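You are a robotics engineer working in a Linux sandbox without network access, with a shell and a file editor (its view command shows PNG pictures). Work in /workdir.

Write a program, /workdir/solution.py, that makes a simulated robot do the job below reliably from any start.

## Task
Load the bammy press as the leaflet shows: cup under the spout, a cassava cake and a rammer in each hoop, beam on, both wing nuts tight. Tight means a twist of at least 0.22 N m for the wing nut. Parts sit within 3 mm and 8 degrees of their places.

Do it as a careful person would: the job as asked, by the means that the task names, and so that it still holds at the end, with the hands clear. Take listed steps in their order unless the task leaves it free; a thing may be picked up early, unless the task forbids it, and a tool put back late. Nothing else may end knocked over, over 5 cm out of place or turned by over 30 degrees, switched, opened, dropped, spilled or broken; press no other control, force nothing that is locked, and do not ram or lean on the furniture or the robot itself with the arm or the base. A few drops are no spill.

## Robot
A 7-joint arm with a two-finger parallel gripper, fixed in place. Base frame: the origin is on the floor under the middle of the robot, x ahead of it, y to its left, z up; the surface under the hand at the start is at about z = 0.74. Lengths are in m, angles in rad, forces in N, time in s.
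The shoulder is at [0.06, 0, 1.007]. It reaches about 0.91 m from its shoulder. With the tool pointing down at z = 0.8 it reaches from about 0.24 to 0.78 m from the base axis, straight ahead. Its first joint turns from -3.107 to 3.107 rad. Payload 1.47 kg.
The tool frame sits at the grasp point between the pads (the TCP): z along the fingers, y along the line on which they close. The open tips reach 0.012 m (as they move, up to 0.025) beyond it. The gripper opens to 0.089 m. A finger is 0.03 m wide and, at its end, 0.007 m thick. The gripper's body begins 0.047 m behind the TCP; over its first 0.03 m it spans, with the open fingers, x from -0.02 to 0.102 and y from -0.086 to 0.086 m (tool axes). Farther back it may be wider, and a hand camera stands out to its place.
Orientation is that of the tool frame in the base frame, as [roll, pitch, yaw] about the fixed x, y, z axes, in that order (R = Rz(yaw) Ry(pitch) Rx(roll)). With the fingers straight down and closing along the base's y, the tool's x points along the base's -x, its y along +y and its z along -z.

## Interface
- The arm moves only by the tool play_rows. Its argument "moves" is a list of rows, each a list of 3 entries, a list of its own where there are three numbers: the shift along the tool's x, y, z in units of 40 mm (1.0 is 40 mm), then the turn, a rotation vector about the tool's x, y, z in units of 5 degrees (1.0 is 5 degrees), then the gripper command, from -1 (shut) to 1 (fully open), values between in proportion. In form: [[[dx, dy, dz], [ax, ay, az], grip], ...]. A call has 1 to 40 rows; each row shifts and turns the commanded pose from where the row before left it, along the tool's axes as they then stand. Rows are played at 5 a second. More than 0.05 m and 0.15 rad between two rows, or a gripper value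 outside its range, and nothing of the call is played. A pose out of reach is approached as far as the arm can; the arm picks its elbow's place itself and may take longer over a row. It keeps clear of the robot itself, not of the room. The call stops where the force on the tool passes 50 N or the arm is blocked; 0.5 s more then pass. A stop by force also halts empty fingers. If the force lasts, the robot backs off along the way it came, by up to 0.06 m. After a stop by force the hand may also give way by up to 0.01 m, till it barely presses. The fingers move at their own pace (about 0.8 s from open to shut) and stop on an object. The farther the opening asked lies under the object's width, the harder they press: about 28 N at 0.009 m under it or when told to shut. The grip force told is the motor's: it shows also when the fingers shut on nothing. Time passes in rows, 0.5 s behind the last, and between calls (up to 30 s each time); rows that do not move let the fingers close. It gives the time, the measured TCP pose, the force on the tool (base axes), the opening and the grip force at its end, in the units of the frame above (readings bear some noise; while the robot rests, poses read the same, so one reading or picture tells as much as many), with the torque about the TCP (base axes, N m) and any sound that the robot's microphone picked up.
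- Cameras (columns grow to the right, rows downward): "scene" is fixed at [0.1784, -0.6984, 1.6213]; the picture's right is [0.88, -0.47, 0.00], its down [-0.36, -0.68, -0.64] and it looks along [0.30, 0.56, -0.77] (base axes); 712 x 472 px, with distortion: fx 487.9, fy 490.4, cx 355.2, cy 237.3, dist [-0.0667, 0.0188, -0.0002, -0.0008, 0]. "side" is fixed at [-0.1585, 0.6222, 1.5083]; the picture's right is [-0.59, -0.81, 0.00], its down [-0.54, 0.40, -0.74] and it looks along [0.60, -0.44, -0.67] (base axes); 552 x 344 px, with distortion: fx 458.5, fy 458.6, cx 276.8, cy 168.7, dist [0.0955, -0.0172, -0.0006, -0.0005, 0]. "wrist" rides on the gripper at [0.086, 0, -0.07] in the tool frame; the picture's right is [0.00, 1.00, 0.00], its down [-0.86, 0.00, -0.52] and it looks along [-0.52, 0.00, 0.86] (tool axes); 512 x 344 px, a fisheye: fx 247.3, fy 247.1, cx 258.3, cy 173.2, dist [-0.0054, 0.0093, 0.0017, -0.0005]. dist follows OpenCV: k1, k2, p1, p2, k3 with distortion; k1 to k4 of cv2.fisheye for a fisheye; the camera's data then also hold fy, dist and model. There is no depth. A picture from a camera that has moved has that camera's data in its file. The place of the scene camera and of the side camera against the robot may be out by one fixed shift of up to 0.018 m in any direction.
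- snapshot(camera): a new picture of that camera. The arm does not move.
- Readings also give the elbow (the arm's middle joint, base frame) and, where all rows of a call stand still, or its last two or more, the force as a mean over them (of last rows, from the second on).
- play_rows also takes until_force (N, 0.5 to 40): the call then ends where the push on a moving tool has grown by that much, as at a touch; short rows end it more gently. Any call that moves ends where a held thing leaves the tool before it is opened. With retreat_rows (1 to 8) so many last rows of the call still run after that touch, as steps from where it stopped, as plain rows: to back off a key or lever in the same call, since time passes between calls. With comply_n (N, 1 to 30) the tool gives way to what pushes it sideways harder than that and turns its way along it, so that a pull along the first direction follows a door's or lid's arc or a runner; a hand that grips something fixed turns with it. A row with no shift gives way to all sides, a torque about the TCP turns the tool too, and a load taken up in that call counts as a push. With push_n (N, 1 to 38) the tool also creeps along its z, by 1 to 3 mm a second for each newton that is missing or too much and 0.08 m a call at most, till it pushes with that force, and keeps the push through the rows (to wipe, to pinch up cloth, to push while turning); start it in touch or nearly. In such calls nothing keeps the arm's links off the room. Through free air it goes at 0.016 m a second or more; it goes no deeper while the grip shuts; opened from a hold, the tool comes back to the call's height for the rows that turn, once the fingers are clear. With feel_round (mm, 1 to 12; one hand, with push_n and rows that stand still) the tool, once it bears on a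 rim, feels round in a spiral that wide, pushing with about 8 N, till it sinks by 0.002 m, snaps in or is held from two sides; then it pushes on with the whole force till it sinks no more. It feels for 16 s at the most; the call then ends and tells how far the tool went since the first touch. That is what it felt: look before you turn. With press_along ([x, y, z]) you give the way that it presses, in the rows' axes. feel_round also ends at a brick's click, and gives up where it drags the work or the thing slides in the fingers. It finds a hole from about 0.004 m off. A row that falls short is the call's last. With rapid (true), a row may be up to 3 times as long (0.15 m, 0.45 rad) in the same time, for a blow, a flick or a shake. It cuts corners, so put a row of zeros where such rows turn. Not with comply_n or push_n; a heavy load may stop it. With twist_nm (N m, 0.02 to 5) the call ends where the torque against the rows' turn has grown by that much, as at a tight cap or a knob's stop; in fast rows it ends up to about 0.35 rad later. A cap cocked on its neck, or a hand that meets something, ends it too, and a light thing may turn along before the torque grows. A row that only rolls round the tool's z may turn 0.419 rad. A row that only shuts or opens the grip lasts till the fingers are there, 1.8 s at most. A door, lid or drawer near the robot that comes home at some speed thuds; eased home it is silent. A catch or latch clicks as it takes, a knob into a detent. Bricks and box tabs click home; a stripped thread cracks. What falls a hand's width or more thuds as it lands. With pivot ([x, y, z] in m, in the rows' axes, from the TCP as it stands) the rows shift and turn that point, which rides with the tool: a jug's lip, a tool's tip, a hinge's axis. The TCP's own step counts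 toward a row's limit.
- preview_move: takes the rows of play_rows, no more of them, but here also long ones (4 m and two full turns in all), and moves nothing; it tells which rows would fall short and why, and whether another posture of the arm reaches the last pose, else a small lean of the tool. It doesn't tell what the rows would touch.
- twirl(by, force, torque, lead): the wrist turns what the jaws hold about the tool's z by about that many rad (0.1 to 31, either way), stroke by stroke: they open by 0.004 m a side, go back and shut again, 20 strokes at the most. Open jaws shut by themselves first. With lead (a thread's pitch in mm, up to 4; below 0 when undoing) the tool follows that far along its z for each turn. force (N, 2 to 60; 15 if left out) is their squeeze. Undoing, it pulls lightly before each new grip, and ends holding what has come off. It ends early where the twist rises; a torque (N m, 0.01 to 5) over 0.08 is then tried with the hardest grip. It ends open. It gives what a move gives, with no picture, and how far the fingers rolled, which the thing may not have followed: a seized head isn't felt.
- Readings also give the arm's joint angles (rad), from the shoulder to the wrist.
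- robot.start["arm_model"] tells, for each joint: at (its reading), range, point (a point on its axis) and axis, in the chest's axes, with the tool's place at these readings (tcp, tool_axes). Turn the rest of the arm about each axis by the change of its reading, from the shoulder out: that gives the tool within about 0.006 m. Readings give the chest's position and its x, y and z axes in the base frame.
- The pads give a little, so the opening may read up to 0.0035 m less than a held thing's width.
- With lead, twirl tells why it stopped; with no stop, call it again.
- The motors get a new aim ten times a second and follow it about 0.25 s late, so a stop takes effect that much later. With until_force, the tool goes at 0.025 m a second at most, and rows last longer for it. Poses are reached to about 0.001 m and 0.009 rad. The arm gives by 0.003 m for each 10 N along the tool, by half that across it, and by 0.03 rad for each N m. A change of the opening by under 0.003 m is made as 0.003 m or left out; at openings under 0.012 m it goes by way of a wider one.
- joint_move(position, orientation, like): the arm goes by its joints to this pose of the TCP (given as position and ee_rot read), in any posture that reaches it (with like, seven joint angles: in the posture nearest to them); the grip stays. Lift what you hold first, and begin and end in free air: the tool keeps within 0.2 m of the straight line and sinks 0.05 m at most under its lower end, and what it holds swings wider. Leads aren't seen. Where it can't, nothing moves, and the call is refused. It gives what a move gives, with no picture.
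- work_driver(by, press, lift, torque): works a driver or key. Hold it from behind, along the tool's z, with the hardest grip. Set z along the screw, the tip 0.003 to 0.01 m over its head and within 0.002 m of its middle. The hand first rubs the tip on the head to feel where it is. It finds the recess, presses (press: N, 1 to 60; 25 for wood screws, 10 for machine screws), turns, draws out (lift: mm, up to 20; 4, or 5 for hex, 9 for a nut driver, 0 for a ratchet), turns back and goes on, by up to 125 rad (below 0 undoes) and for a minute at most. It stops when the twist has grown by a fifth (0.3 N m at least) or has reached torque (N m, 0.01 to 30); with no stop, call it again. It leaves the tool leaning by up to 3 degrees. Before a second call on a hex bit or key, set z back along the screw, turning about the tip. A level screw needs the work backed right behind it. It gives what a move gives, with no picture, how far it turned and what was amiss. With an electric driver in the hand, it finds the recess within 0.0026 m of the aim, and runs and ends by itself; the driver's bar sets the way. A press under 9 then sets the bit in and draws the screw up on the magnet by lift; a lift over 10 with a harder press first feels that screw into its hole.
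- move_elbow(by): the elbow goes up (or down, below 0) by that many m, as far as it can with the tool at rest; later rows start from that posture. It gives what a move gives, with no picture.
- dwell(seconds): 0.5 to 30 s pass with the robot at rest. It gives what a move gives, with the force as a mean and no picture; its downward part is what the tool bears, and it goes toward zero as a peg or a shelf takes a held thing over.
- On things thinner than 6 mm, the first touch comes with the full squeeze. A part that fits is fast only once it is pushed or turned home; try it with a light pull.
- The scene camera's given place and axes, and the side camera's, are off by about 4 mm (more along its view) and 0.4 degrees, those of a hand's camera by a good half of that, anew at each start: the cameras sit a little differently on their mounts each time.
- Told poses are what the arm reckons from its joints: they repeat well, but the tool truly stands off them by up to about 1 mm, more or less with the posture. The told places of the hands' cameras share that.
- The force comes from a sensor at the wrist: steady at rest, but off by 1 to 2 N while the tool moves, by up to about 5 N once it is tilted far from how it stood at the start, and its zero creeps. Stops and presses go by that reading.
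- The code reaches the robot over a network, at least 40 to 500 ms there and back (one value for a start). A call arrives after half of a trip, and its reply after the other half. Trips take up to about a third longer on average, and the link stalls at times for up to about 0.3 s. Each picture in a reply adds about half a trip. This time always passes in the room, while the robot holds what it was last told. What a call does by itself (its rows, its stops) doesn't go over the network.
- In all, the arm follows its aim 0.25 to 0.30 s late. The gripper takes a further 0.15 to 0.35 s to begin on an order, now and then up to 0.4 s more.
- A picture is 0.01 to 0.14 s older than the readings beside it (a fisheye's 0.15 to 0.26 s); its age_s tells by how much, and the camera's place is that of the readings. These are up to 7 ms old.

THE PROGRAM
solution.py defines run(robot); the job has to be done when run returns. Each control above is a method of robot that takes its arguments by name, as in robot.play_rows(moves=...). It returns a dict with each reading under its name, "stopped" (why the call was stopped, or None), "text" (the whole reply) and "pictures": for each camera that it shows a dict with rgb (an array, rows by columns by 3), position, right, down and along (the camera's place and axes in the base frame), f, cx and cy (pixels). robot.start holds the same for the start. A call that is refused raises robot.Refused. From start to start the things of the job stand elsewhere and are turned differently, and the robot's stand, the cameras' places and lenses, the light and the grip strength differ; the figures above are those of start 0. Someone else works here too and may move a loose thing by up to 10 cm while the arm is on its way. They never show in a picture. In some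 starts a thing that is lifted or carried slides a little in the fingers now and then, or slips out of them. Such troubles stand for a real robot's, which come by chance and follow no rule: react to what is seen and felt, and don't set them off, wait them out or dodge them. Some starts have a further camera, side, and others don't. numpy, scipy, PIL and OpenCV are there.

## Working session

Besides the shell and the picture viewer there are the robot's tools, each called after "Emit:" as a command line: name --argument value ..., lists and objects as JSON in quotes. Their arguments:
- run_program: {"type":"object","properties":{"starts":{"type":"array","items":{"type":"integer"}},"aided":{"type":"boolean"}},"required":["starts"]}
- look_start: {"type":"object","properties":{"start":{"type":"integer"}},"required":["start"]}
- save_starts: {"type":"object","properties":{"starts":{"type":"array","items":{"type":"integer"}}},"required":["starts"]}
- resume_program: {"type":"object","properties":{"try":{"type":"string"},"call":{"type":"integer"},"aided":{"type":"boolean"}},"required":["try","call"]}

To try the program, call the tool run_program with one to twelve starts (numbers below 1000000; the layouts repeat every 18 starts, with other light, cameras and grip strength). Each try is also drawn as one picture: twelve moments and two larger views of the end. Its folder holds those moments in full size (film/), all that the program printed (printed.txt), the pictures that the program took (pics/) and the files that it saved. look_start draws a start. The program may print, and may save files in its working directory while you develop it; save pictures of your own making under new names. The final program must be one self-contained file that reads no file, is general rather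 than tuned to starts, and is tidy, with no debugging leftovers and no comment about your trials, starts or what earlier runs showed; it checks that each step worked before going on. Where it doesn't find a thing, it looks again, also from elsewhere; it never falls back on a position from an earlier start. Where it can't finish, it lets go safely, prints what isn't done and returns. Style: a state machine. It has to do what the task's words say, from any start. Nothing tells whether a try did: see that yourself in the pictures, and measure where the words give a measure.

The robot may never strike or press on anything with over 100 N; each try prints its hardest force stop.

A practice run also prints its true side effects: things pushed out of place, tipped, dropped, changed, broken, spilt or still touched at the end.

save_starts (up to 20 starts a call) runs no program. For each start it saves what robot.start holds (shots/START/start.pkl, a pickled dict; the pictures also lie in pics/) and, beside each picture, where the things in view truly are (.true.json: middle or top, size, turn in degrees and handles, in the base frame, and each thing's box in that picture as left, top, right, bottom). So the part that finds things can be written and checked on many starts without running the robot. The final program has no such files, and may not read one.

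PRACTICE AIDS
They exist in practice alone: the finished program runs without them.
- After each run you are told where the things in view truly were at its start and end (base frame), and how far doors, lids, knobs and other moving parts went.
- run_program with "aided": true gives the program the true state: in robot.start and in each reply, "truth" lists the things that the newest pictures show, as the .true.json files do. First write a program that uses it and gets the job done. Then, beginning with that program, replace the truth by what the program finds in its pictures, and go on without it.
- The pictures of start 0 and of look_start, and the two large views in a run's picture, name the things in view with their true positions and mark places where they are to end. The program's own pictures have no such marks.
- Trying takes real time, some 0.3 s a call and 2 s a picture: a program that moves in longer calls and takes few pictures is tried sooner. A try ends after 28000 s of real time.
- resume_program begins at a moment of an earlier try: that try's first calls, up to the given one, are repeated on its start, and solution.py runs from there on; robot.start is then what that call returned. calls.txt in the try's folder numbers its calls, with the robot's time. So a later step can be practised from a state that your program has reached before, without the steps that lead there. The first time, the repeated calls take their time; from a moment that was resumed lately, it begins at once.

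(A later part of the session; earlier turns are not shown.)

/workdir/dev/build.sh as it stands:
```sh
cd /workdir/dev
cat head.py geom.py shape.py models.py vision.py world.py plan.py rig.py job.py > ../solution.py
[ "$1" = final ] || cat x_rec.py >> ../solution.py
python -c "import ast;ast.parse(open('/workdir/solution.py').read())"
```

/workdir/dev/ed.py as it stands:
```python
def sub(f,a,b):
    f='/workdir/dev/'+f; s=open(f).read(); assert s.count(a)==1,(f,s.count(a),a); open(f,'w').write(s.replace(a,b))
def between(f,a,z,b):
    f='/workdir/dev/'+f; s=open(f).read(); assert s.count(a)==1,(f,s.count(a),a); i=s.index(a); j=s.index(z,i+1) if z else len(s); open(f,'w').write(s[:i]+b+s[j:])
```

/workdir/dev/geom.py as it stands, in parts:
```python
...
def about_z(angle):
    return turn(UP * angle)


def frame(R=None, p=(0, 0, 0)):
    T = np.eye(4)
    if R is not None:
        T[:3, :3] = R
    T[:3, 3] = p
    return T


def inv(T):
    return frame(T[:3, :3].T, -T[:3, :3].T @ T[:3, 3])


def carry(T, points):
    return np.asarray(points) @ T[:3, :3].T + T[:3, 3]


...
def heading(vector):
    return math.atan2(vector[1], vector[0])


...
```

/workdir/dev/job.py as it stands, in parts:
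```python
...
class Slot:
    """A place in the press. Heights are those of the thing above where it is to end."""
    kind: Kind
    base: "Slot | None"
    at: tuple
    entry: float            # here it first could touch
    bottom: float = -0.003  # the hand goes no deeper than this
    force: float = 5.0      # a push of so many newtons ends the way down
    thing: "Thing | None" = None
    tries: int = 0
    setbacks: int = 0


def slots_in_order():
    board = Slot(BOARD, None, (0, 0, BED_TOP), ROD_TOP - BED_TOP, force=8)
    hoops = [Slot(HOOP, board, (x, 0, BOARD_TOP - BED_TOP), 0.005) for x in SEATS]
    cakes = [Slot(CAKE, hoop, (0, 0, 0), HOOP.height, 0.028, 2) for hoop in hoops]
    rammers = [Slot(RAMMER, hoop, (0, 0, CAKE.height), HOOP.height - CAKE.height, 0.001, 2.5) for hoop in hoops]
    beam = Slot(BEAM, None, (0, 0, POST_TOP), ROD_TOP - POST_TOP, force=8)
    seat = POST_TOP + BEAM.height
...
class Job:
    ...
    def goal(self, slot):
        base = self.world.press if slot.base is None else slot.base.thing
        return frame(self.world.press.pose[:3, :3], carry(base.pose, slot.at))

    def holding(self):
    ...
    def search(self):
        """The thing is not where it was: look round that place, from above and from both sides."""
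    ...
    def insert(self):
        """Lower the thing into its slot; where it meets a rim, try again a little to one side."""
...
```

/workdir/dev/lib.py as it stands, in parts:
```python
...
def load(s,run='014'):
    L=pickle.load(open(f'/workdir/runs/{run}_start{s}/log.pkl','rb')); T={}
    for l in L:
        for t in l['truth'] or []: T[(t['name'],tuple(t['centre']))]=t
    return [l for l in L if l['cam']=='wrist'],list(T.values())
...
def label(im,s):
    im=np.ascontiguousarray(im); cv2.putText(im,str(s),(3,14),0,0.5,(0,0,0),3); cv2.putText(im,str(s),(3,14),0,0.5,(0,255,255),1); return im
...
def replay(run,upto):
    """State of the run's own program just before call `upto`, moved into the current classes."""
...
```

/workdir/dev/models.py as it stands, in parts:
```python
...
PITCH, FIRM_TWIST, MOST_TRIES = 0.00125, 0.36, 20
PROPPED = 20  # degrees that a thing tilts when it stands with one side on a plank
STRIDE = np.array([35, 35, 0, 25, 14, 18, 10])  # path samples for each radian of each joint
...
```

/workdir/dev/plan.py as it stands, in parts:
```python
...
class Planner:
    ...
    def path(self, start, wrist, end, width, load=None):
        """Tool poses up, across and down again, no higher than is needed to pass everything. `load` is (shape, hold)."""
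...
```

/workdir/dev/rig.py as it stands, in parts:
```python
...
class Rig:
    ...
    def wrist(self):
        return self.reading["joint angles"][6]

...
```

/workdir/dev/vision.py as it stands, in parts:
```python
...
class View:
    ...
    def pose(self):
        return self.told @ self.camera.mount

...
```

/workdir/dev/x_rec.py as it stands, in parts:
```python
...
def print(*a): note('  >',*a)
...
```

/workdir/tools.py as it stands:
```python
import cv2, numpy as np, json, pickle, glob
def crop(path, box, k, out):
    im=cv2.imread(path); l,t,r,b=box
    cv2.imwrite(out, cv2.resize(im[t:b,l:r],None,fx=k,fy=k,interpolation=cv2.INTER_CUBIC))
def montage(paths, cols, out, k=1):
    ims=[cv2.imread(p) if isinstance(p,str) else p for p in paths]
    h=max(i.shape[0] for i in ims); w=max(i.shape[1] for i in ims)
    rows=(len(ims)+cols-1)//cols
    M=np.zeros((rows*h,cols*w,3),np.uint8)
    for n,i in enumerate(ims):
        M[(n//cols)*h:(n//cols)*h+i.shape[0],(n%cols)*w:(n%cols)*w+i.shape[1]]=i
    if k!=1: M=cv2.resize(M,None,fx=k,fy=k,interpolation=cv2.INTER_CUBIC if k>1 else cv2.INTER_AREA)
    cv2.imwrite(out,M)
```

View /workdir/v/a.png

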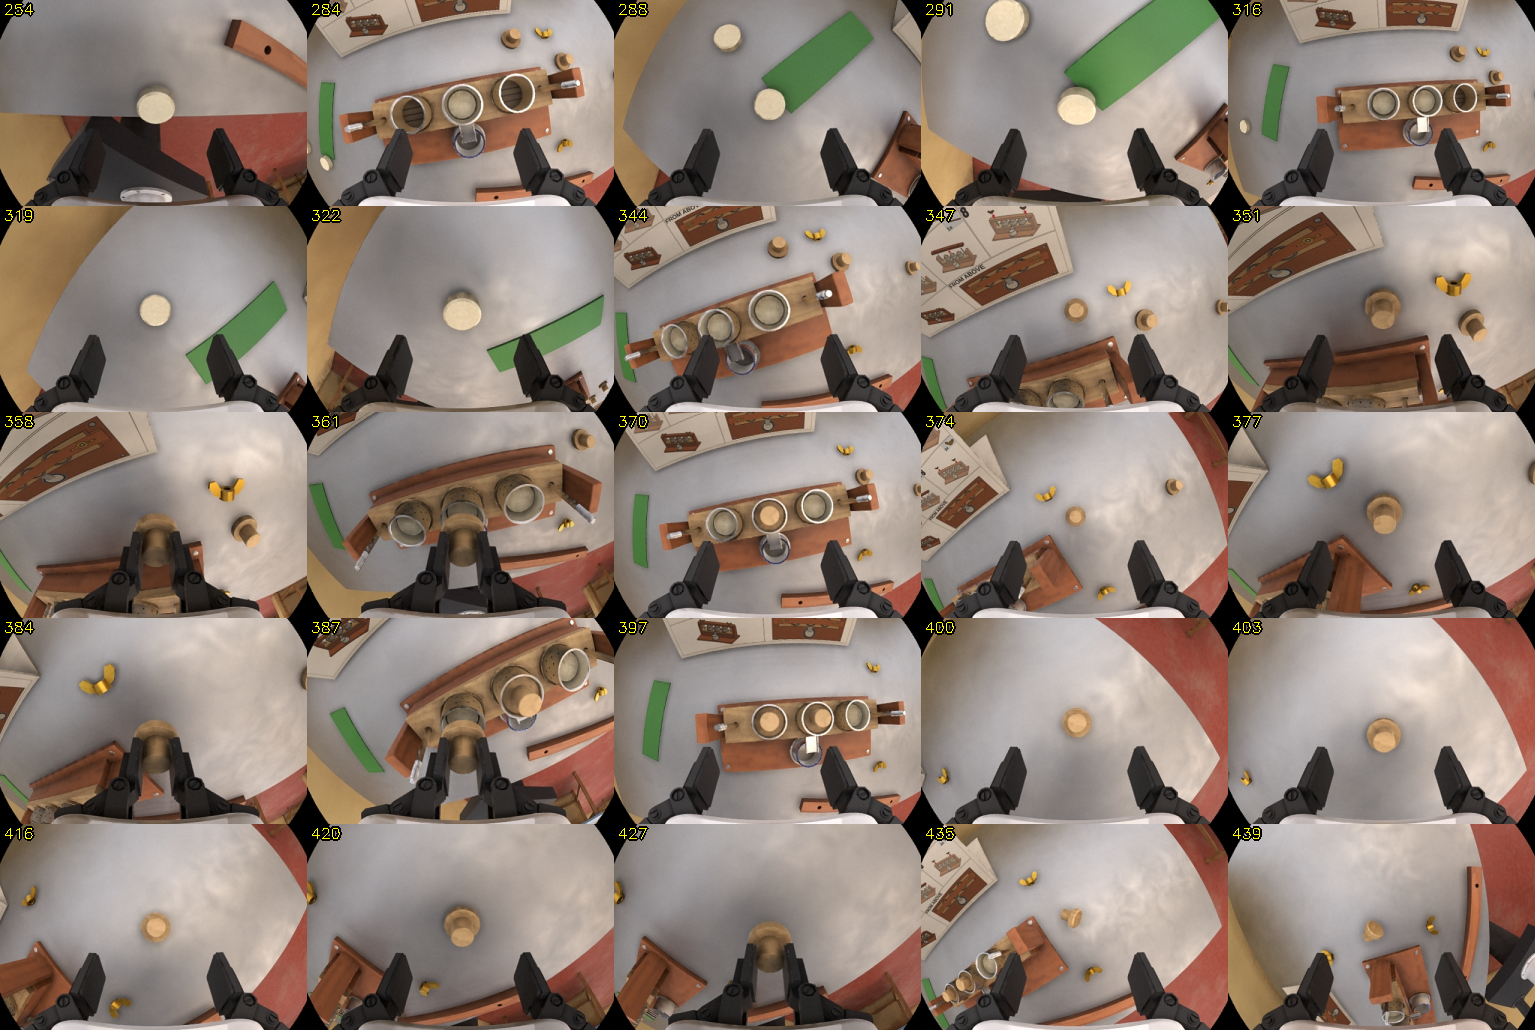

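View /workdir/runs/034_start85/film.png

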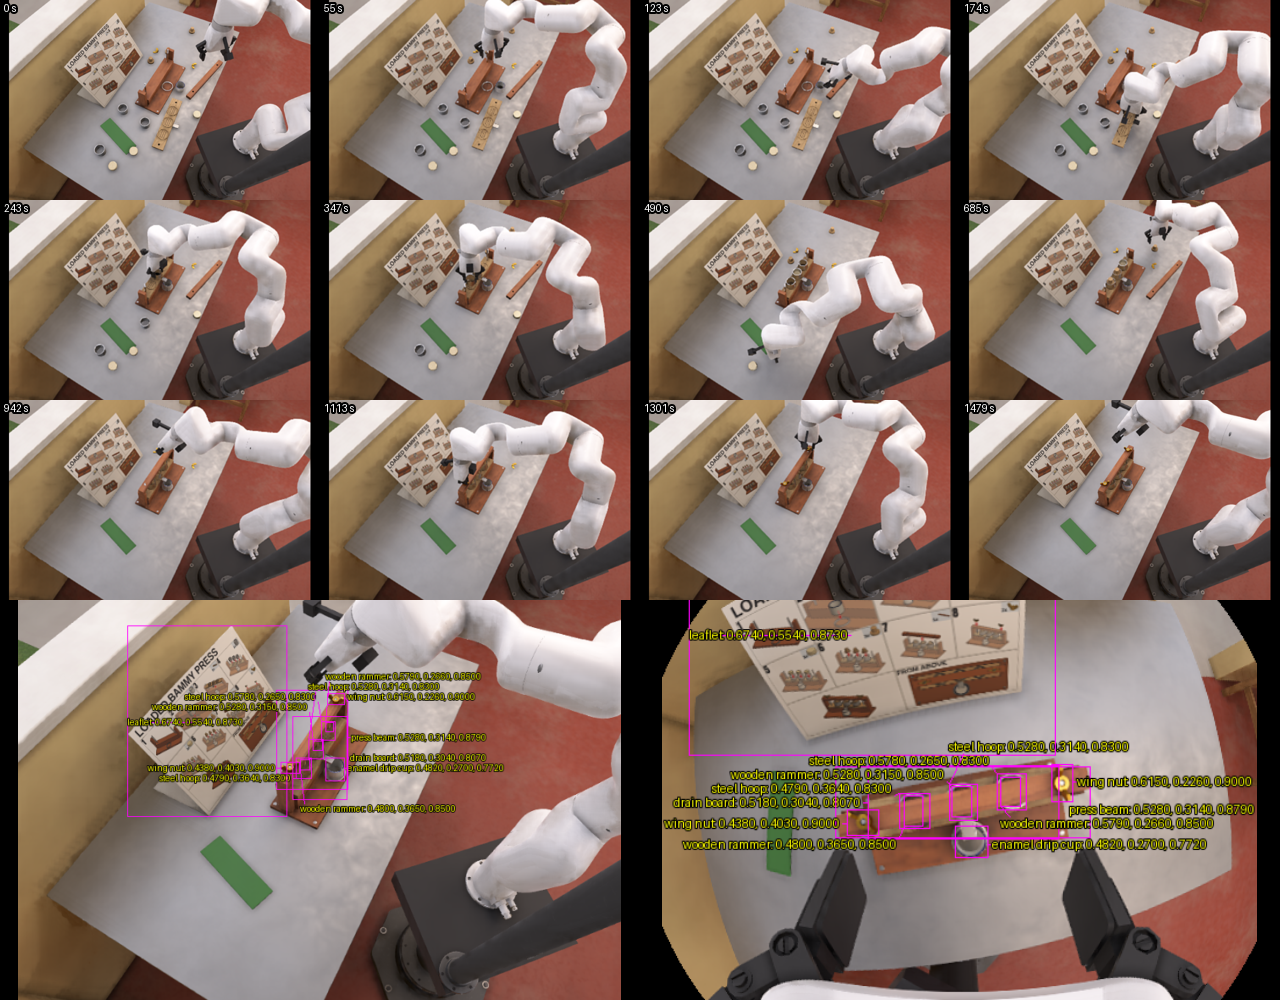

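```bash
cd /workdir/dev; cat > /tmp/a.py <<'E'
exec(open('/workdir/dev/lib.py').read())
import glob
P=sorted(glob.glob('/workdir/runs/034_start90/pics/*wrist.png'))
ims=[label(cv2.resize(cv2.imread(p),None,fx=0.75,fy=0.75,interpolation=cv2.INTER_AREA),os.path.basename(p)[:3]) for p in P[24:36]]
montage(ims,4,'/workdir/v/a.png')
E
python3 /tmp/a.py; sed -n 92,125p ../runs/034_start90/calls.txt | tr '\n' ';'
```

```text
92 186.5 s play_rows;93 187.7 s dwell;94 187.9 s snapshot;95 197.5 s play_rows;96 198.6 s play_rows;97 199.8 s dwell;98 200.0 s snapshot;99 201.5 s dwell;100 209.2 s play_rows;101 210.6 s play_rows;102 213.9 s play_rows;103 215.4 s play_rows;104 217.0 s play_rows;105 219.2 s play_rows;106 220.8 s joint_move;107 222.4 s play_rows;108 223.6 s dwell;109 223.9 s snapshot;110 226.2 s play_rows;111 227.4 s dwell;112 227.7 s snapshot;113 231.4 s play_rows;114 232.9 s joint_move;115 234.1 s dwell;116 234.3 s snapshot;117 239.9 s play_rows;118 241.3 s joint_move;119 242.5 s dwell;120 242.8 s snapshot;121 247.8 s play_rows;122 249.4 s joint_move;123 250.6 s dwell;124 250.9 s snapshot;125 254.1 s play_rows;
```

View /workdir/v/a.png

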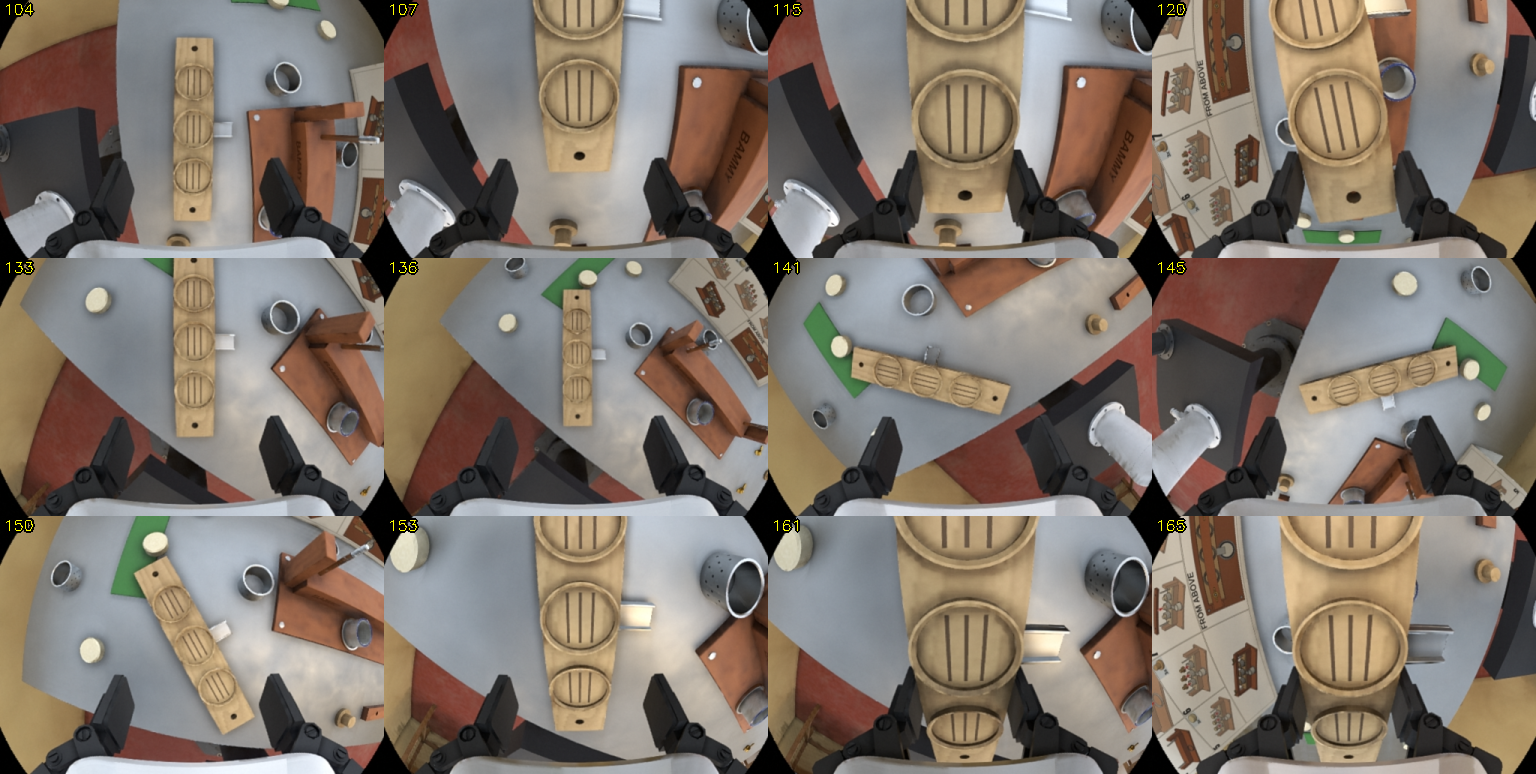

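```bash
cd /workdir/dev; cat > x_err.py <<'E'
exec(open('/workdir/dev/lib.py').read())
import glob,collections
S=collections.defaultdict(list)
for pat in sys.argv[1:]:
  for d in sorted(glob.glob(f'/workdir/runs/{pat}_start*')):
    if not os.path.exists(d+'/log.pkl'): continue
    start,log=pickle.load(open(d+'/log.pkl','rb'))
    Ts=[r['truth'] for _,_,r in log if isinstance(r,dict) and r.get('truth')]
    def get(n,z):
        out=[]
        for T in Ts[::-1][:25]:
            for t in T:
                c=np.array(t['centre'])
                if n in t['name'] and abs(c[2]-z)<0.003 and all(np.linalg.norm(c-o)>0.02 for o in out): out.append(c)
        return out
    N=get('nut',0.9)
    if len(N)!=2: continue
    c=(N[0]+N[1])/2; a=np.round(heading(N[0]-N[1])/(np.pi/4))*np.pi/4; R=about_z(a)
    if R[:,1]@c<0: R=about_z(a+np.pi)
    loc=lambda p:((p-c)@R)[:2]*1000
    seat=lambda p:loc(p)-[70*round(loc(p)[0]/70),0]
    H=get('hoop',0.83); s=os.path.basename(d)
    b=loc(get('board',0.807)[0])+[0,14.5]; S['board'].append(b); S['beam'].append(loc(get('beam',0.879)[0])); S['cup'].append(loc(get('cup',0.772)[0])+[0,64])
    for h in H: S['hoop'].append(seat(h)); S['hoop-board'].append(seat(h)-b)
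    for n,z in (('cake',0.822),('rammer',0.85)):
        for p in get(n,z):
            S[n].append(seat(p)); S[n+'-hoop'].append(loc(p)-loc(min(H,key=lambda h:np.linalg.norm(h-p))))
for k,v in S.items():
    v=np.array(v); r=np.linalg.norm(v,axis=1); print('%-12s n%3d mean %s sd %s  r>2.5: %d  r>3: %d max %.1f'%(k,len(v),v.mean(0).round(2),v.std(0).round(2),(r>2.5).sum(),(r>3).sum(),r.max()))
E
python3 x_err.py 029 030 032; cd ../runs; python3 - <<'E'
import re,glob,numpy as np,collections
S=collections.defaultdict(list)
for f in glob.glob('03[02]_*/trace.txt')+glob.glob('029_*/trace.txt'):
    for l in open(f,errors='ignore'):
        m=re.search(r'verify->CHOOSE \S+ ([a-z ]+) \[.*true-est \[(.*?)\].*off goal \[(.*?)\]',l)
        if m: S[m[1]].append([float(x) for x in (m[2]+' '+m[3]).split()])
for k,v in S.items(): v=np.array(v); v=v[np.abs(v).max(1)<6]; print(k,len(v),'true-est',v[:,:3].mean(0).round(2),v[:,:3].std(0).round(2),'est-goal',v[:,3:].mean(0).round(2),v[:,3:].std(0).round(2))
E
```

```text
board        n 30 mean [0.07 0.4 ] sd [0.61 0.51]  r>2.5: 0  r>3: 0 max 1.8
beam         n 30 mean [0.33 0.32] sd [0.65 0.48]  r>2.5: 0  r>3: 0 max 1.4
cup          n 30 mean [-0.06  0.45] sd [0.43 0.51]  r>2.5: 0  r>3: 0 max 1.4
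hoop         n 90 mean [-0.08  0.89] sd [0.75 0.82]  r>2.5: 1  r>3: 0 max 2.8
hoop-board   n 90 mean [-0.14  0.49] sd [0.54 0.59]  r>2.5: 0  r>3: 0 max 1.8
cake         n 90 mean [-0.26  1.03] sd [0.97 0.99]  r>2.5: 9  r>3: 5 max 3.2
cake-hoop    n 90 mean [-0.18  0.14] sd [0.6  0.63]  r>2.5: 0  r>3: 0 max 2.0
rammer       n 90 mean [0.05 1.24] sd [0.93 0.95]  r>2.5: 14  r>3: 5 max 3.2
rammer-hoop  n 90 mean [0.12 0.35] sd [0.58 0.52]  r>2.5: 0  r>3: 0 max 1.4
cup 33 true-est [-0.36 -0.07 -0.07] [0.5  0.52 0.59] est-goal [ 0.66  0.1  -0.04] [0.51 0.53 0.05]
drain board 33 true-est [-0.18 -0.1  -0.62] [0.71 0.53 0.58] est-goal [0.41 0.03 0.03] [0.49 0.53 0.07]
hoop 99 true-est [-0.08 -0.05 -0.13] [0.59 0.54 0.59] est-goal [ 0.37  0.13 -0.  ] [0.42 0.49 0.03]
cake 99 true-est [ 0.09 -0.03 -0.16] [0.68 0.74 0.58] est-goal [0. 0. 0.] [0. 0. 0.]
rammer 99 true-est [-0.2  -0.02 -0.17] [0.64 0.62 0.6 ] est-goal [ 0.45 -0.14  0.  ] [0.41 0.5  0.  ]
beam 33 true-est [-0.16 -0.11 -0.14] [0.59 0.65 0.59] est-goal [ 0.42 -0.08  0.03] [0.49 0.71 0.05]
wing nut 60 true-est [-0.09 -0.12 -0.62] [0.57 0.44 0.6 ] est-goal [0.04 0.1  0.  ] [0.33 0.26 0.  ]
```

View /workdir/start0/pics/000_side.png

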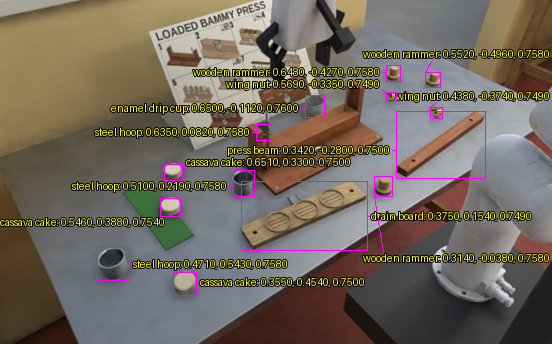

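```bash
cd /workdir/dev; cat > /tmp/e.py <<'E'
import sys; sys.path.insert(0,'/workdir/dev')
from ed import *
sub('job.py','''    setbacks: int = 0


def slots_in_order''','''    setbacks: int = 0

    @property
    def place(self):
        """Where it lies in the press when all that is under it sits true."""
        return np.add(self.at, self.base.place if self.base else 0)


def slots_in_order''')
sub('job.py','''        base = self.world.press if slot.base is None else slot.base.thing
        return frame(self.world.press.pose[:3, :3], carry(base.pose, slot.at))
''','''        """The slot on its base as that sits, drawn a little towards its true place so that small misses do not add up."""
        press = self.world.press.pose
        point = carry(slot.base.thing.pose if slot.base else press, slot.at)
        miss = (carry(press, slot.place) - point) * [1, 1, 0]
        return frame(press[:3, :3], point + miss * LEEWAY / max(LEEWAY, np.linalg.norm(miss)))
''')
sub('models.py','''PROPPED = 20 ''','''LEEWAY = 0.0007  # how much of the play between two parts may be used up on purpose
PROPPED = 20 ''')
sub('x_err.py','''    N=get('nut',0.9)
''','''    N=get('nut',0.9); S['tilt'].append([max(t['tilt'] for t in Ts[-1] if 'leaf' not in t['name']),0])
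''')
E
python3 /tmp/e.py; python3 x_err.py 032 | head -1; cat > /tmp/a.py <<'E'
exec(open('/workdir/dev/lib.py').read())
job,log,pics=replay('032_start75',395); w=job.world
for s in job.slots: print(s.kind.name,(s.place*1000).round(1),(carry(inv(w.press.pose),job.goal(s)[:3,3])*1000).round(1), s.base and (carry(inv(w.press.pose),s.base.thing.pose[:3,3])*1000).round(1))
E
python3 /tmp/a.py; sh build.sh
```

```text
tilt         n 12 mean [0. 0.] sd [0. 0.]  r>2.5: 0  r>3: 0 max 0.0
cup [  0. -64.  12.] [ -0. -64.  12.] None
drain board [ 0.  0. 58.] [ 0.  0. 58.] None
hoop [ 0.  0. 72.] [ 0.   0.  72.1] [-0.2  0.6 58.1]
hoop [-70.   0.  72.] [-70.    0.   72.1] [-0.2  0.6 58.1]
hoop [70.  0. 72.] [70.   0.  72.1] [-0.2  0.6 58.1]
cake [ 0.  0. 72.] [-0.2  0.5 72.1] [-0.5  1.2 72.1]
cake [-70.   0.  72.] [-70.1   0.5  72.1] [-70.3   1.2  72.1]
cake [70.  0. 72.] [69.6  0.6 72.1] [69.3  1.2 72.1]
rammer [ 0.  0. 92.] [-0.2  0.5 92.1] [-0.5  1.2 72.1]
rammer [-70.   0.  92.] [-70.1   0.5  92.1] [-70.3   1.2  72.1]
rammer [70.  0. 92.] [69.6  0.6 92.1] [69.3  1.2 72.1]
beam [  0.   0. 129.] [  0.   0. 129.] None
wing nut [-125.    0.  149.] [-125.    0.  149.] None
wing nut [125.   0. 149.] [125.   0. 149.] None
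```

Emit:
run_program --starts '[96,97,98,99,100,101,102,103,104,105,106,107]' --aided true

```text
start 96: the program ran to its end; ended at 1369 s after 651 calls; force stops 0; side effects: none; picture: runs/035_start96/film.png
truly, at the start (base frame, m): enamel drip cup middle [0.619, -0.106, 0.76], turned -55.0 degrees; drain board middle [0.26, 0.008, 0.749], turned -93.0 degrees; press beam middle [0.267, -0.411, 0.75], turned 106.0 degrees; steel hoop middle [0.608, 0.164, 0.758], turned -152.0 degrees; cassava cake middle [0.29, 0.31, 0.75], turned -118.0 degrees; wooden rammer middle [0.624, -0.442, 0.758], turned -93.0 degrees; steel hoop middle [0.422, 0.079, 0.758], turned 162.0 degrees; cassava cake middle [0.712, 0.261, 0.75], turned 126.0 degrees; wooden rammer middle [0.653, -0.643, 0.758], turned -133.0 degrees; steel hoop middle [0.571, 0.07, 0.758], turned 81.0 degrees; cassava cake middle [0.436, 0.387, 0.75], turned -112.0 degrees; wooden rammer middle [0.495, -0.609, 0.758], turned -88.0 degrees; wing nut middle [0.469, -0.5, 0.749], turned -32.0 degrees; wing nut middle [0.535, -0.457, 0.749], turned -127.0 degrees
truly, at the end (base frame, m): enamel drip cup middle [0.432, -0.15, 0.772], turned -40.0 degrees; drain board middle [0.481, -0.149, 0.807], turned -90.0 degrees; press beam middle [0.495, -0.15, 0.879], turned 90.0 degrees; steel hoop middle [0.496, -0.22, 0.83], turned 133.0 degrees; cassava cake middle [0.495, -0.08, 0.822], turned 138.0 degrees; wooden rammer middle [0.496, -0.15, 0.85], turned -65.0 degrees; steel hoop middle [0.496, -0.08, 0.83], turned 101.0 degrees; cassava cake middle [0.496, -0.15, 0.822], turned 95.0 degrees; wooden rammer middle [0.496, -0.221, 0.85], turned -123.0 degrees; steel hoop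 middle [0.496, -0.15, 0.83], turned 51.0 degrees; cassava cake middle [0.495, -0.219, 0.822], turned 159.0 degrees; wooden rammer middle [0.496, -0.081, 0.85], turned -77.0 degrees; wing nut middle [0.495, -0.275, 0.9], turned 178.0 degrees; wing nut middle [0.495, -0.025, 0.9], turned -139.0 degrees
['  > the press is loaded']

start 97: the program ran to its end; ended at 1244 s after 685 calls; force stops 0; side effects: none; picture: runs/035_start97/film.png
truly, at the start (base frame, m): enamel drip cup middle [0.35, -0.263, 0.76], turned -1.0 degrees; drain board middle [0.287, 0.11, 0.749], turned -96.0 degrees; press beam middle [0.288, -0.295, 0.75], turned -91.0 degrees; steel hoop middle [0.58, 0.011, 0.758], turned -59.0 degrees; cassava cake middle [0.681, 0.184, 0.75], turned 100.0 degrees; wooden rammer middle [0.227, -0.332, 0.758], turned -112.0 degrees; steel hoop middle [0.288, 0.337, 0.758], turned -149.0 degrees; cassava cake middle [0.543, 0.263, 0.752], turned -14.0 degrees; wooden rammer middle [0.664, -0.43, 0.758], turned 55.0 degrees; steel hoop middle [0.528, 0.432, 0.758], turned -109.0 degrees; cassava cake middle [0.741, 0.27, 0.75], turned 144.0 degrees; wooden rammer middle [0.398, -0.48, 0.758], turned -136.0 degrees; wing nut middle [0.495, -0.379, 0.749], turned 67.0 degrees; wing nut middle [0.596, -0.154, 0.749], turned 111.0 degrees; green cutting mat middle [0.46, 0.31, 0.742], turned -90.0 degrees
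truly, at the end (base frame, m): enamel drip cup middle [0.432, -0.1, 0.772], turned 14.0 degrees; drain board middle [0.481, -0.1, 0.807], turned -90.0 degrees; press beam middle [0.496, -0.101, 0.879], turned -90.0 degrees; steel hoop middle [0.495, -0.1, 0.83], turned 91.0 degrees; cassava cake middle [0.496, -0.101, 0.822], turned 68.0 degrees; wooden rammer middle [0.495, -0.1, 0.85], turned -67.0 degrees; steel hoop middle [0.496, -0.031, 0.83], turned 91.0 degrees; cassava cake middle [0.496, -0.031, 0.822], turned -79.0 degrees; wooden rammer middle [0.496, -0.03, 0.85], turned 55.0 degrees; steel hoop middle [0.495, -0.17, 0.83], turned 146.0 degrees; cassava cake middle [0.496, -0.17, 0.822], turned 78.0 degrees; wooden rammer middle [0.495, -0.17, 0.85], turned -108.0 degrees; wing nut middle [0.495, -0.225, 0.9], turned 171.0 degrees; wing nut middle [0.495, 0.025, 0.9], turned -153.0 degrees; leaflet middle [0.745, -0.122, 0.873], turned -85.0 degrees
['  > the press is loaded']

start 98: the program ran to its end; ended at 1239 s after 678 calls; force stops 0; side effects: none; picture: runs/035_start98/film.png
truly, at the start (base frame, m): enamel drip cup middle [0.292, 0.297, 0.76], turned 126.0 degrees; drain board middle [0.091, 0.432, 0.749], turned -42.0 degrees; press beam middle [0.535, -0.006, 0.75], turned 137.0 degrees; steel hoop middle [0.292, 0.609, 0.758], turned 17.0 degrees; cassava cake middle [0.366, 0.641, 0.75], turned 63.0 degrees; wooden rammer middle [0.832, 0.227, 0.758], turned -25.0 degrees; steel hoop middle [0.245, 0.536, 0.758], turned -170.0 degrees; cassava cake middle [-0.03, 0.645, 0.75], turned 138.0 degrees; wooden rammer middle [0.429, 0.225, 0.758], turned 164.0 degrees; steel hoop middle [0.232, 0.804, 0.758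], turned -39.0 degrees; cassava cake middle [0.141, 0.816, 0.75], turned -112.0 degrees; wooden rammer middle [0.733, 0.267, 0.758], turned -43.0 degrees; wing nut middle [0.61, 0.187, 0.749], turned 24.0 degrees; wing nut middle [0.693, 0.02, 0.749], turned -13.0 degrees
truly, at the end (base frame, m): enamel drip cup middle [0.411, 0.341, 0.772], turned 126.0 degrees; drain board middle [0.446, 0.376, 0.807], turned -45.0 degrees; press beam middle [0.457, 0.385, 0.879], turned -45.0 degrees; steel hoop middle [0.406, 0.436, 0.83], turned -72.0 degrees; cassava cake middle [0.456, 0.387, 0.822], turned 50.0 degrees; wooden rammer middle [0.507, 0.338, 0.85], turned -32.0 degrees; steel hoop middle [0.456, 0.387, 0.83], turned 145.0 degrees; cassava cake middle [0.505, 0.338, 0.822], turned 49.0 degrees; wooden rammer middle [0.457, 0.387, 0.85], turned 174.0 degrees; steel hoop middle [0.506, 0.338, 0.83], turned -130.0 degrees; cassava cake middle [0.406, 0.436, 0.822], turned -108.0 degrees; wooden rammer middle [0.406, 0.436, 0.85], turned 18.0 degrees; wing nut middle [0.368, 0.474, 0.9], turned -75.0 degrees; wing nut middle [0.544, 0.297, 0.9], turned -117.0 degrees
['  > the press is loaded']

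start 99: the program ran to its end; ended at 1279 s after 657 calls; force stops 0; side effects: none; picture: runs/035_start99/film.png
truly, at the start (base frame, m): enamel drip cup middle [0.228, -0.349, 0.76], turned 6.0 degrees; drain board middle [0.25, 0.311, 0.749], turned 93.0 degrees; press beam middle [0.291, -0.177, 0.75], turned -90.0 degrees; steel hoop middle [0.311, 0.109, 0.758], turned -154.0 degrees; cassava cake middle [0.638, 0.435, 0.75], turned -105.0 degrees; wooden rammer middle [0.495, -0.385, 0.758], turned 47.0 degrees; steel hoop middle [0.621, 0.105, 0.758], turned 3.0 degrees; cassava cake middle [0.586, 0.186, 0.75], turned -11.0 degrees; wooden rammer middle [0.353, -0.307, 0.758], turned -150.0 degrees; steel hoop middle [0.4, 0.297, 0.758], turned -82.0 degrees; cassava cake middle [0.491, 0.312, 0.75], turned -133.0 degrees; wooden rammer middle [0.374, -0.233, 0.758], turned 44.0 degrees; wing nut middle [0.684, -0.316, 0.749], turned 106.0 degrees; wing nut middle [0.452, -0.276, 0.749], turned -28.0 degrees
truly, at the end (base frame, m): enamel drip cup middle [0.431, 0.0, 0.772], turned 21.0 degrees; drain board middle [0.481, 0.0, 0.807], turned -90.0 degrees; press beam middle [0.495, 0.0, 0.879], turned -90.0 degrees; steel hoop middle [0.495, 0.07, 0.83], turned -124.0 degrees; cassava cake middle [0.494, -0.068, 0.822], turned -179.0 degrees; wooden rammer middle [0.495, -0.07, 0.85], turned 62.0 degrees; steel hoop middle [0.496, 0.001, 0.83], turned -57.0 degrees; cassava cake middle [0.496, 0.0, 0.822], turned -11.0 degrees; wooden rammer middle [0.496, 0.07, 0.85], turned -75.0 degrees; steel hoop middle [0.495, -0.069, 0.83], turned 173.0 degrees; cassava cake middle [0.495, 0.069, 0.822], turned -124.0 degrees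; wooden rammer middle [0.495, 0.0, 0.85], turned 75.0 degrees; wing nut middle [0.495, -0.125, 0.9], turned -165.0 degrees; wing nut middle [0.495, 0.125, 0.9], turned -123.0 degrees; leaflet middle [0.778, -0.04, 0.873], turned -87.0 degrees
['  > the press is loaded']

start 100: the program ran to its end; ended at 1447 s after 799 calls; force stops 0; side effects: none; picture: runs/035_start100/film.png
truly, at the start (base frame, m): enamel drip cup middle [0.284, -0.614, 0.76], turned 172.0 degrees; drain board middle [0.357, -0.121, 0.749], turned -135.0 degrees; press beam middle [0.07, -0.579, 0.75], turned -118.0 degrees; steel hoop middle [0.64, -0.312, 0.758], turned -110.0 degrees; cassava cake middle [0.754, -0.311, 0.75], turned 46.0 degrees; wooden rammer middle [0.099, -0.383, 0.758], turned -3.0 degrees; steel hoop middle [0.516, 0.073, 0.758], turned -158.0 degrees; cassava cake middle [0.745, -0.226, 0.75], turned 57.0 degrees; wooden rammer middle [0.176, -0.275, 0.758], turned 53.0 degrees; steel hoop middle [0.549, -0.243, 0.758], turned 98.0 degrees; cassava cake middle [0.591, 0.109, 0.75], turned 52.0 degrees; wooden rammer middle [0.016, -0.412, 0.758], turned 105.0 degrees; wing nut middle [0.28, -0.705, 0.749], turned 126.0 degrees; wing nut middle [0.243, -0.752, 0.749], turned -66.0 degrees
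truly, at the end (base frame, m): enamel drip cup middle [0.341, -0.34, 0.772], turned -157.0 degrees; drain board middle [0.375, -0.375, 0.807], turned -135.0 degrees; press beam middle [0.385, -0.386, 0.879], turned -135.0 degrees; steel hoop middle [0.435, -0.336, 0.83], turned -179.0 degrees; cassava cake middle [0.386, -0.386, 0.822], turned 46.0 degrees; wooden rammer middle [0.436, -0.337, 0.85], turned 71.0 degrees; steel hoop middle [0.336, -0.435, 0.83], turned -155.0 degrees; cassava cake middle [0.435, -0.336, 0.822], turned 83.0 degrees; wooden rammer middle [0.386, -0.386, 0.85], turned 69.0 degrees; steel hoop middle [0.386, -0.386, 0.83], turned 8.0 degrees; cassava cake middle [0.336, -0.435, 0.822], turned -62.0 degrees; wooden rammer middle [0.336, -0.435, 0.85], turned 119.0 degrees; wing nut middle [0.474, -0.297, 0.9], turned -12.0 degrees; wing nut middle [0.297, -0.474, 0.9], turned -30.0 degrees; leaflet middle [0.601, -0.579, 0.873], turned -132.0 degrees
['  > the press is loaded']

start 101: the program ran to its end; ended at 1338 s after 666 calls; force stops 0; side effects: none; picture: runs/035_start101/film.png
truly, at the start (base frame, m): enamel drip cup middle [0.67, -0.164, 0.76], turned -136.0 degrees; drain board middle [0.359, 0.138, 0.749], turned 88.0 degrees; press beam middle [0.355, -0.395, 0.75], turned 94.0 degrees; steel hoop middle [0.49, 0.162, 0.758], turned -8.0 degrees; cassava cake middle [0.529, 0.487, 0.75], turned -144.0 degrees; wooden rammer middle [0.367, -0.118, 0.758], turned -45.0 degrees; steel hoop middle [0.346, 0.439, 0.758], turned 123.0 degrees; cassava cake middle [0.671, 0.203, 0.75], turned -31.0 degrees; wooden rammer middle [0.624, -0.518, 0.758], turned -84.0 degrees; steel hoop middle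 [0.655, 0.284, 0.758], turned 115.0 degrees; cassava cake middle [0.487, 0.232, 0.75], turned 92.0 degrees; wooden rammer middle [0.636, -0.315, 0.758], turned 8.0 degrees; wing nut middle [0.726, -0.367, 0.749], turned -60.0 degrees; wing nut middle [0.479, -0.313, 0.749], turned 47.0 degrees
truly, at the end (base frame, m): enamel drip cup middle [0.482, -0.05, 0.772], turned -122.0 degrees; drain board middle [0.531, -0.051, 0.807], turned -90.0 degrees; press beam middle [0.544, -0.051, 0.879], turned -90.0 degrees; steel hoop middle [0.546, -0.051, 0.83], turned -54.0 degrees; cassava cake middle [0.545, -0.122, 0.822], turned 137.0 degrees; wooden rammer middle [0.546, -0.051, 0.85], turned -30.0 degrees; steel hoop middle [0.546, -0.122, 0.83], turned 3.0 degrees; cassava cake middle [0.545, -0.05, 0.822], turned -46.0 degrees; wooden rammer middle [0.547, -0.122, 0.85], turned -67.0 degrees; steel hoop middle [0.545, 0.02, 0.83], turned 145.0 degrees; cassava cake middle [0.545, 0.02, 0.822], turned 105.0 degrees; wooden rammer middle [0.545, 0.02, 0.85], turned 67.0 degrees; wing nut middle [0.545, -0.175, 0.9], turned -176.0 degrees; wing nut middle [0.545, 0.075, 0.9], turned -136.0 degrees; leaflet middle [0.836, -0.017, 0.873], turned -90.0 degrees
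['  > the press is loaded']

start 102: the program ran to its end; ended at 1195 s after 668 calls; force stops 0; side effects: none; picture: runs/035_start102/film.png
truly, at the start (base frame, m): enamel drip cup middle [0.015, -0.687, 0.76], turned -25.0 degrees; drain board middle [0.418, -0.115, 0.749], turned 28.0 degrees; press beam middle [0.091, -0.444, 0.75], turned -135.0 degrees; steel hoop middle [0.568, -0.451, 0.758], turned -178.0 degrees; cassava cake middle [0.637, -0.272, 0.75], turned -64.0 degrees; wooden rammer middle [0.132, -0.51, 0.758], turned -71.0 degrees; steel hoop middle [0.424, -0.563, 0.758], turned 176.0 degrees; cassava cake middle [0.546, -0.308, 0.75], turned -122.0 degrees; wooden rammer middle [0.186, -0.43, 0.758], turned 141.0 degrees; steel hoop middle [0.611, -0.017, 0.758], turned 22.0 degrees; cassava cake middle [0.785, -0.169, 0.753], turned 101.0 degrees; wooden rammer middle [0.315, -0.692, 0.758], turned -115.0 degrees; wing nut middle [0.085, -0.639, 0.749], turned -94.0 degrees; wing nut middle [0.142, -0.735, 0.749], turned -5.0 degrees
truly, at the end (base frame, m): enamel drip cup middle [0.34, -0.411, 0.772], turned 20.0 degrees; drain board middle [0.376, -0.447, 0.807], turned -135.0 degrees; press beam middle [0.385, -0.457, 0.879], turned -135.0 degrees; steel hoop middle [0.435, -0.408, 0.83], turned 78.0 degrees; cassava cake middle [0.436, -0.408, 0.822], turned -138.0 degrees; wooden rammer middle [0.336, -0.507, 0.85], turned -70.0 degrees; steel hoop middle [0.386, -0.457, 0.83], turned 176.0 degrees; cassava cake middle [0.387, -0.457, 0.822], turned 158.0 degrees; wooden rammer middle [0.385, -0.457, 0.85], turned 155.0 degrees; steel hoop middle [0.336, -0.507, 0.83], turned -83.0 degrees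; cassava cake middle [0.337, -0.507, 0.822], turned 12.0 degrees; wooden rammer middle [0.436, -0.409, 0.85], turned -54.0 degrees; wing nut middle [0.474, -0.368, 0.9], turned 180.0 degrees; wing nut middle [0.297, -0.544, 0.9], turned 111.0 degrees; leaflet middle [0.561, -0.676, 0.873], turned -133.0 degrees
['  > the press is loaded']

start 103: the program ran to its end; ended at 1182 s after 664 calls; force stops 0; side effects: none; picture: runs/035_start103/film.png
truly, at the start (base frame, m): enamel drip cup middle [0.453, 0.204, 0.76], turned -52.0 degrees; drain board middle [0.263, 0.325, 0.749], turned -39.0 degrees; press beam middle [0.47, 0.039, 0.75], turned 122.0 degrees; steel hoop middle [0.301, 0.449, 0.758], turned -28.0 degrees; cassava cake middle [0.269, 0.176, 0.75], turned 43.0 degrees; wooden rammer middle [0.695, 0.305, 0.758], turned 29.0 degrees; steel hoop middle [0.229, 0.691, 0.758], turned 42.0 degrees; cassava cake middle [0.141, 0.649, 0.75], turned -30.0 degrees; wooden rammer middle [0.735, 0.178, 0.758], turned -117.0 degrees; steel hoop middle [0.411, 0.539, 0.758], turned 174.0 degrees; cassava cake middle [0.18, 0.54, 0.752], turned 54.0 degrees; wooden rammer middle [0.867, -0.038, 0.758], turned 169.0 degrees; wing nut middle [0.581, 0.067, 0.749], turned -42.0 degrees; wing nut middle [0.763, 0.249, 0.749], turned 131.0 degrees
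truly, at the end (base frame, m): enamel drip cup middle [0.482, 0.27, 0.772], turned -52.0 degrees; drain board middle [0.517, 0.305, 0.807], turned -45.0 degrees; press beam middle [0.528, 0.315, 0.879], turned 135.0 degrees; steel hoop middle [0.478, 0.365, 0.83], turned -103.0 degrees; cassava cake middle [0.528, 0.315, 0.822], turned 27.0 degrees; wooden rammer middle [0.527, 0.315, 0.85], turned 29.0 degrees; steel hoop middle [0.577, 0.266, 0.83], turned -48.0 degrees; cassava cake middle [0.578, 0.267, 0.822], turned -110.0 degrees; wooden rammer middle [0.478, 0.366, 0.85], turned -117.0 degrees; steel hoop middle [0.527, 0.315, 0.83], turned 144.0 degrees; cassava cake middle [0.478, 0.366, 0.822], turned -33.0 degrees; wooden rammer middle [0.577, 0.266, 0.85], turned -176.0 degrees; wing nut middle [0.615, 0.226, 0.9], turned -133.0 degrees; wing nut middle [0.438, 0.403, 0.9], turned -99.0 degrees; leaflet middle [0.674, 0.554, 0.873], turned -45.0 degrees
['  > the press is loaded']

start 104: the program ran to its end; ended at 1443 s after 825 calls; force stops 0; side effects: none; picture: runs/035_start104/film.png
truly, at the start (base frame, m): enamel drip cup middle [0.547, -0.538, 0.76], turned -33.0 degrees; drain board middle [0.339, 0.0, 0.749], turned 97.0 degrees; press beam middle [0.31, -0.343, 0.75], turned -95.0 degrees; steel hoop middle [0.618, 0.113, 0.758], turned -113.0 degrees; cassava cake middle [0.654, 0.015, 0.75], turned -114.0 degrees; wooden rammer middle [0.486, -0.654, 0.758], turned 86.0 degrees; steel hoop middle [0.638, -0.23, 0.758], turned -3.0 degrees; cassava cake middle [0.706, 0.212, 0.75], turned -94.0 degrees; wooden rammer middle [0.394, -0.209, 0.758], turned 43.0 degrees; steel hoop middle [0.637, -0.106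, 0.758], turned 176.0 degrees; cassava cake middle [0.54, 0.07, 0.75], turned 159.0 degrees; wooden rammer middle [0.425, -0.502, 0.758], turned 118.0 degrees; wing nut middle [0.495, -0.372, 0.749], turned 171.0 degrees; wing nut middle [0.649, -0.413, 0.749], turned 30.0 degrees
truly, at the end (base frame, m): 
['  > not done: wing nut, wing nut']

start 105: the program ran to its end; ended at 1343 s after 667 calls; force stops 0; side effects: none; picture: runs/035_start105/film.png
truly, at the start (base frame, m): enamel drip cup middle [0.356, -0.216, 0.76], turned -119.0 degrees; drain board middle [0.37, 0.251, 0.749], turned 90.0 degrees; press beam middle [0.42, -0.441, 0.75], turned -81.0 degrees; steel hoop middle [0.735, 0.269, 0.758], turned -88.0 degrees; cassava cake middle [0.503, 0.497, 0.753], turned 42.0 degrees; wooden rammer middle [0.437, -0.184, 0.758], turned -67.0 degrees; steel hoop middle [0.609, 0.246, 0.758], turned -13.0 degrees; cassava cake middle [0.733, 0.17, 0.75], turned -125.0 degrees; wooden rammer middle [0.657, -0.293, 0.758], turned 60.0 degrees; steel hoop middle [0.506, 0.235, 0.758], turned -55.0 degrees; cassava cake middle [0.657, 0.35, 0.75], turned 68.0 degrees; wooden rammer middle [0.417, -0.095, 0.758], turned 124.0 degrees; wing nut middle [0.655, -0.219, 0.749], turned -169.0 degrees; wing nut middle [0.602, -0.392, 0.749], turned 100.0 degrees
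truly, at the end (base frame, m): enamel drip cup middle [0.531, 0.0, 0.772], turned -89.0 degrees; drain board middle [0.581, 0.0, 0.807], turned -90.0 degrees; press beam middle [0.596, 0.001, 0.879], turned -90.0 degrees; steel hoop middle [0.595, -0.07, 0.83], turned -162.0 degrees; cassava cake middle [0.596, -0.07, 0.822], turned -59.0 degrees; wooden rammer middle [0.596, 0.07, 0.85], turned -6.0 degrees; steel hoop middle [0.596, 0.0, 0.83], turned -73.0 degrees; cassava cake middle [0.595, 0.0, 0.822], turned 168.0 degrees; wooden rammer middle [0.595, -0.07, 0.85], turned 45.0 degrees; steel hoop middle [0.596, 0.07, 0.83], turned -10.0 degrees; cassava cake middle [0.596, 0.071, 0.822], turned 76.0 degrees; wooden rammer middle [0.596, 0.0, 0.85], turned 140.0 degrees; wing nut middle [0.595, 0.125, 0.9], turned 58.0 degrees; wing nut middle [0.595, -0.125, 0.9], turned -160.0 degrees; leaflet middle [0.88, 0.02, 0.873], turned -89.0 degrees
['  > the press is loaded']

start 106: the program ran to its end; ended at 1255 s after 630 calls; force stops 0; side effects: none; picture: runs/035_start106/film.png
truly, at the start (base frame, m): enamel drip cup middle [0.627, -0.33, 0.76], turned -124.0 degrees; drain board middle [0.348, 0.021, 0.749], turned -76.0 degrees; press beam middle [0.321, -0.359, 0.75], turned 89.0 degrees; steel hoop middle [0.606, 0.418, 0.758], turned -42.0 degrees; cassava cake middle [0.521, 0.212, 0.75], turned 30.0 degrees; wooden rammer middle [0.639, -0.122, 0.758], turned 78.0 degrees; steel hoop middle [0.641, 0.08, 0.758], turned 91.0 degrees; cassava cake middle [0.52, 0.14, 0.75], turned -169.0 degrees; wooden rammer middle [0.637, -0.452, 0.758], turned 151.0 degrees; steel hoop middle [0.738, 0.263, 0.758], turned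 4.0 degrees; cassava cake middle [0.304, 0.393, 0.75], turned 128.0 degrees; wooden rammer middle [0.459, -0.354, 0.758], turned 156.0 degrees; wing nut middle [0.557, -0.454, 0.749], turned -71.0 degrees; wing nut middle [0.406, -0.188, 0.749], turned -166.0 degrees; green cutting mat middle [0.51, 0.31, 0.742], turned -90.0 degrees
truly, at the end (base frame, m): enamel drip cup middle [0.481, -0.099, 0.772], turned -78.0 degrees; drain board middle [0.531, -0.1, 0.807], turned -90.0 degrees; press beam middle [0.545, -0.1, 0.879], turned 90.0 degrees; steel hoop middle [0.545, -0.17, 0.83], turned -12.0 degrees; cassava cake middle [0.544, -0.03, 0.822], turned -44.0 degrees; wooden rammer middle [0.546, -0.1, 0.85], turned 79.0 degrees; steel hoop middle [0.545, -0.099, 0.83], turned 62.0 degrees; cassava cake middle [0.546, -0.1, 0.822], turned 40.0 degrees; wooden rammer middle [0.546, -0.17, 0.85], turned 164.0 degrees; steel hoop middle [0.545, -0.03, 0.83], turned 49.0 degrees; cassava cake middle [0.545, -0.169, 0.822], turned 22.0 degrees; wooden rammer middle [0.546, -0.03, 0.85], turned 172.0 degrees; wing nut middle [0.545, -0.225, 0.9], turned -176.0 degrees; wing nut middle [0.545, 0.025, 0.9], turned -137.0 degrees; leaflet middle [0.805, -0.182, 0.873], turned -94.0 degrees
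['  > the press is loaded']

start 107: the program ran to its end; ended at 1605 s after 720 calls; force stops 0; side effects: none; picture: runs/035_start107/film.png
truly, at the start (base frame, m): enamel drip cup middle [0.589, -0.201, 0.76], turned -98.0 degrees; drain board middle [0.324, 0.361, 0.749], turned 100.0 degrees; press beam middle [0.332, -0.168, 0.75], turned -91.0 degrees; steel hoop middle [0.509, 0.575, 0.758], turned 15.0 degrees; cassava cake middle [0.496, 0.298, 0.75], turned 67.0 degrees; wooden rammer middle [0.679, -0.174, 0.758], turned 39.0 degrees; steel hoop middle [0.419, -0.041, 0.758], turned -65.0 degrees; cassava cake middle [0.778, 0.475, 0.75], turned -100.0 degrees; wooden rammer middle [0.44, -0.206, 0.758], turned -137.0 degrees; steel hoop middle [0.641, 0.273, 0.758], turned 143.0 degrees; cassava cake middle [0.565, 0.348, 0.75], turned 98.0 degrees; wooden rammer middle [0.622, -0.313, 0.758], turned -22.0 degrees; wing nut middle [0.514, -0.267, 0.749], turned -109.0 degrees; wing nut middle [0.282, -0.171, 0.749], turned 83.0 degrees
truly, at the end (base frame, m): enamel drip cup middle [0.481, 0.05, 0.772], turned -82.0 degrees; drain board middle [0.53, 0.05, 0.807], turned -90.0 degrees; press beam middle [0.545, 0.049, 0.879], turned 90.0 degrees; steel hoop middle [0.545, -0.02, 0.83], turned -90.0 degrees; cassava cake middle [0.544, 0.05, 0.822], turned 22.0 degrees; wooden rammer middle [0.546, 0.05, 0.85], turned 55.0 degrees; steel hoop middle [0.545, 0.05, 0.83], turned -64.0 degrees; cassava cake middle [0.545, -0.02, 0.822], turned -168.0 degrees; wooden rammer middle [0.545, 0.12, 0.85], turned -77.0 degrees; steel hoop middle [0.545, 0.12, 0.83], turned 54.0 degrees; cassava cake middle [0.545, 0.121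, 0.822], turned 114.0 degrees; wooden rammer middle [0.546, -0.021, 0.85], turned -19.0 degrees; wing nut middle [0.545, 0.175, 0.9], turned 55.0 degrees; wing nut middle [0.545, -0.075, 0.9], turned -162.0 degrees; leaflet middle [0.808, 0.099, 0.873], turned -95.0 degrees
['  > the press is loaded']
```

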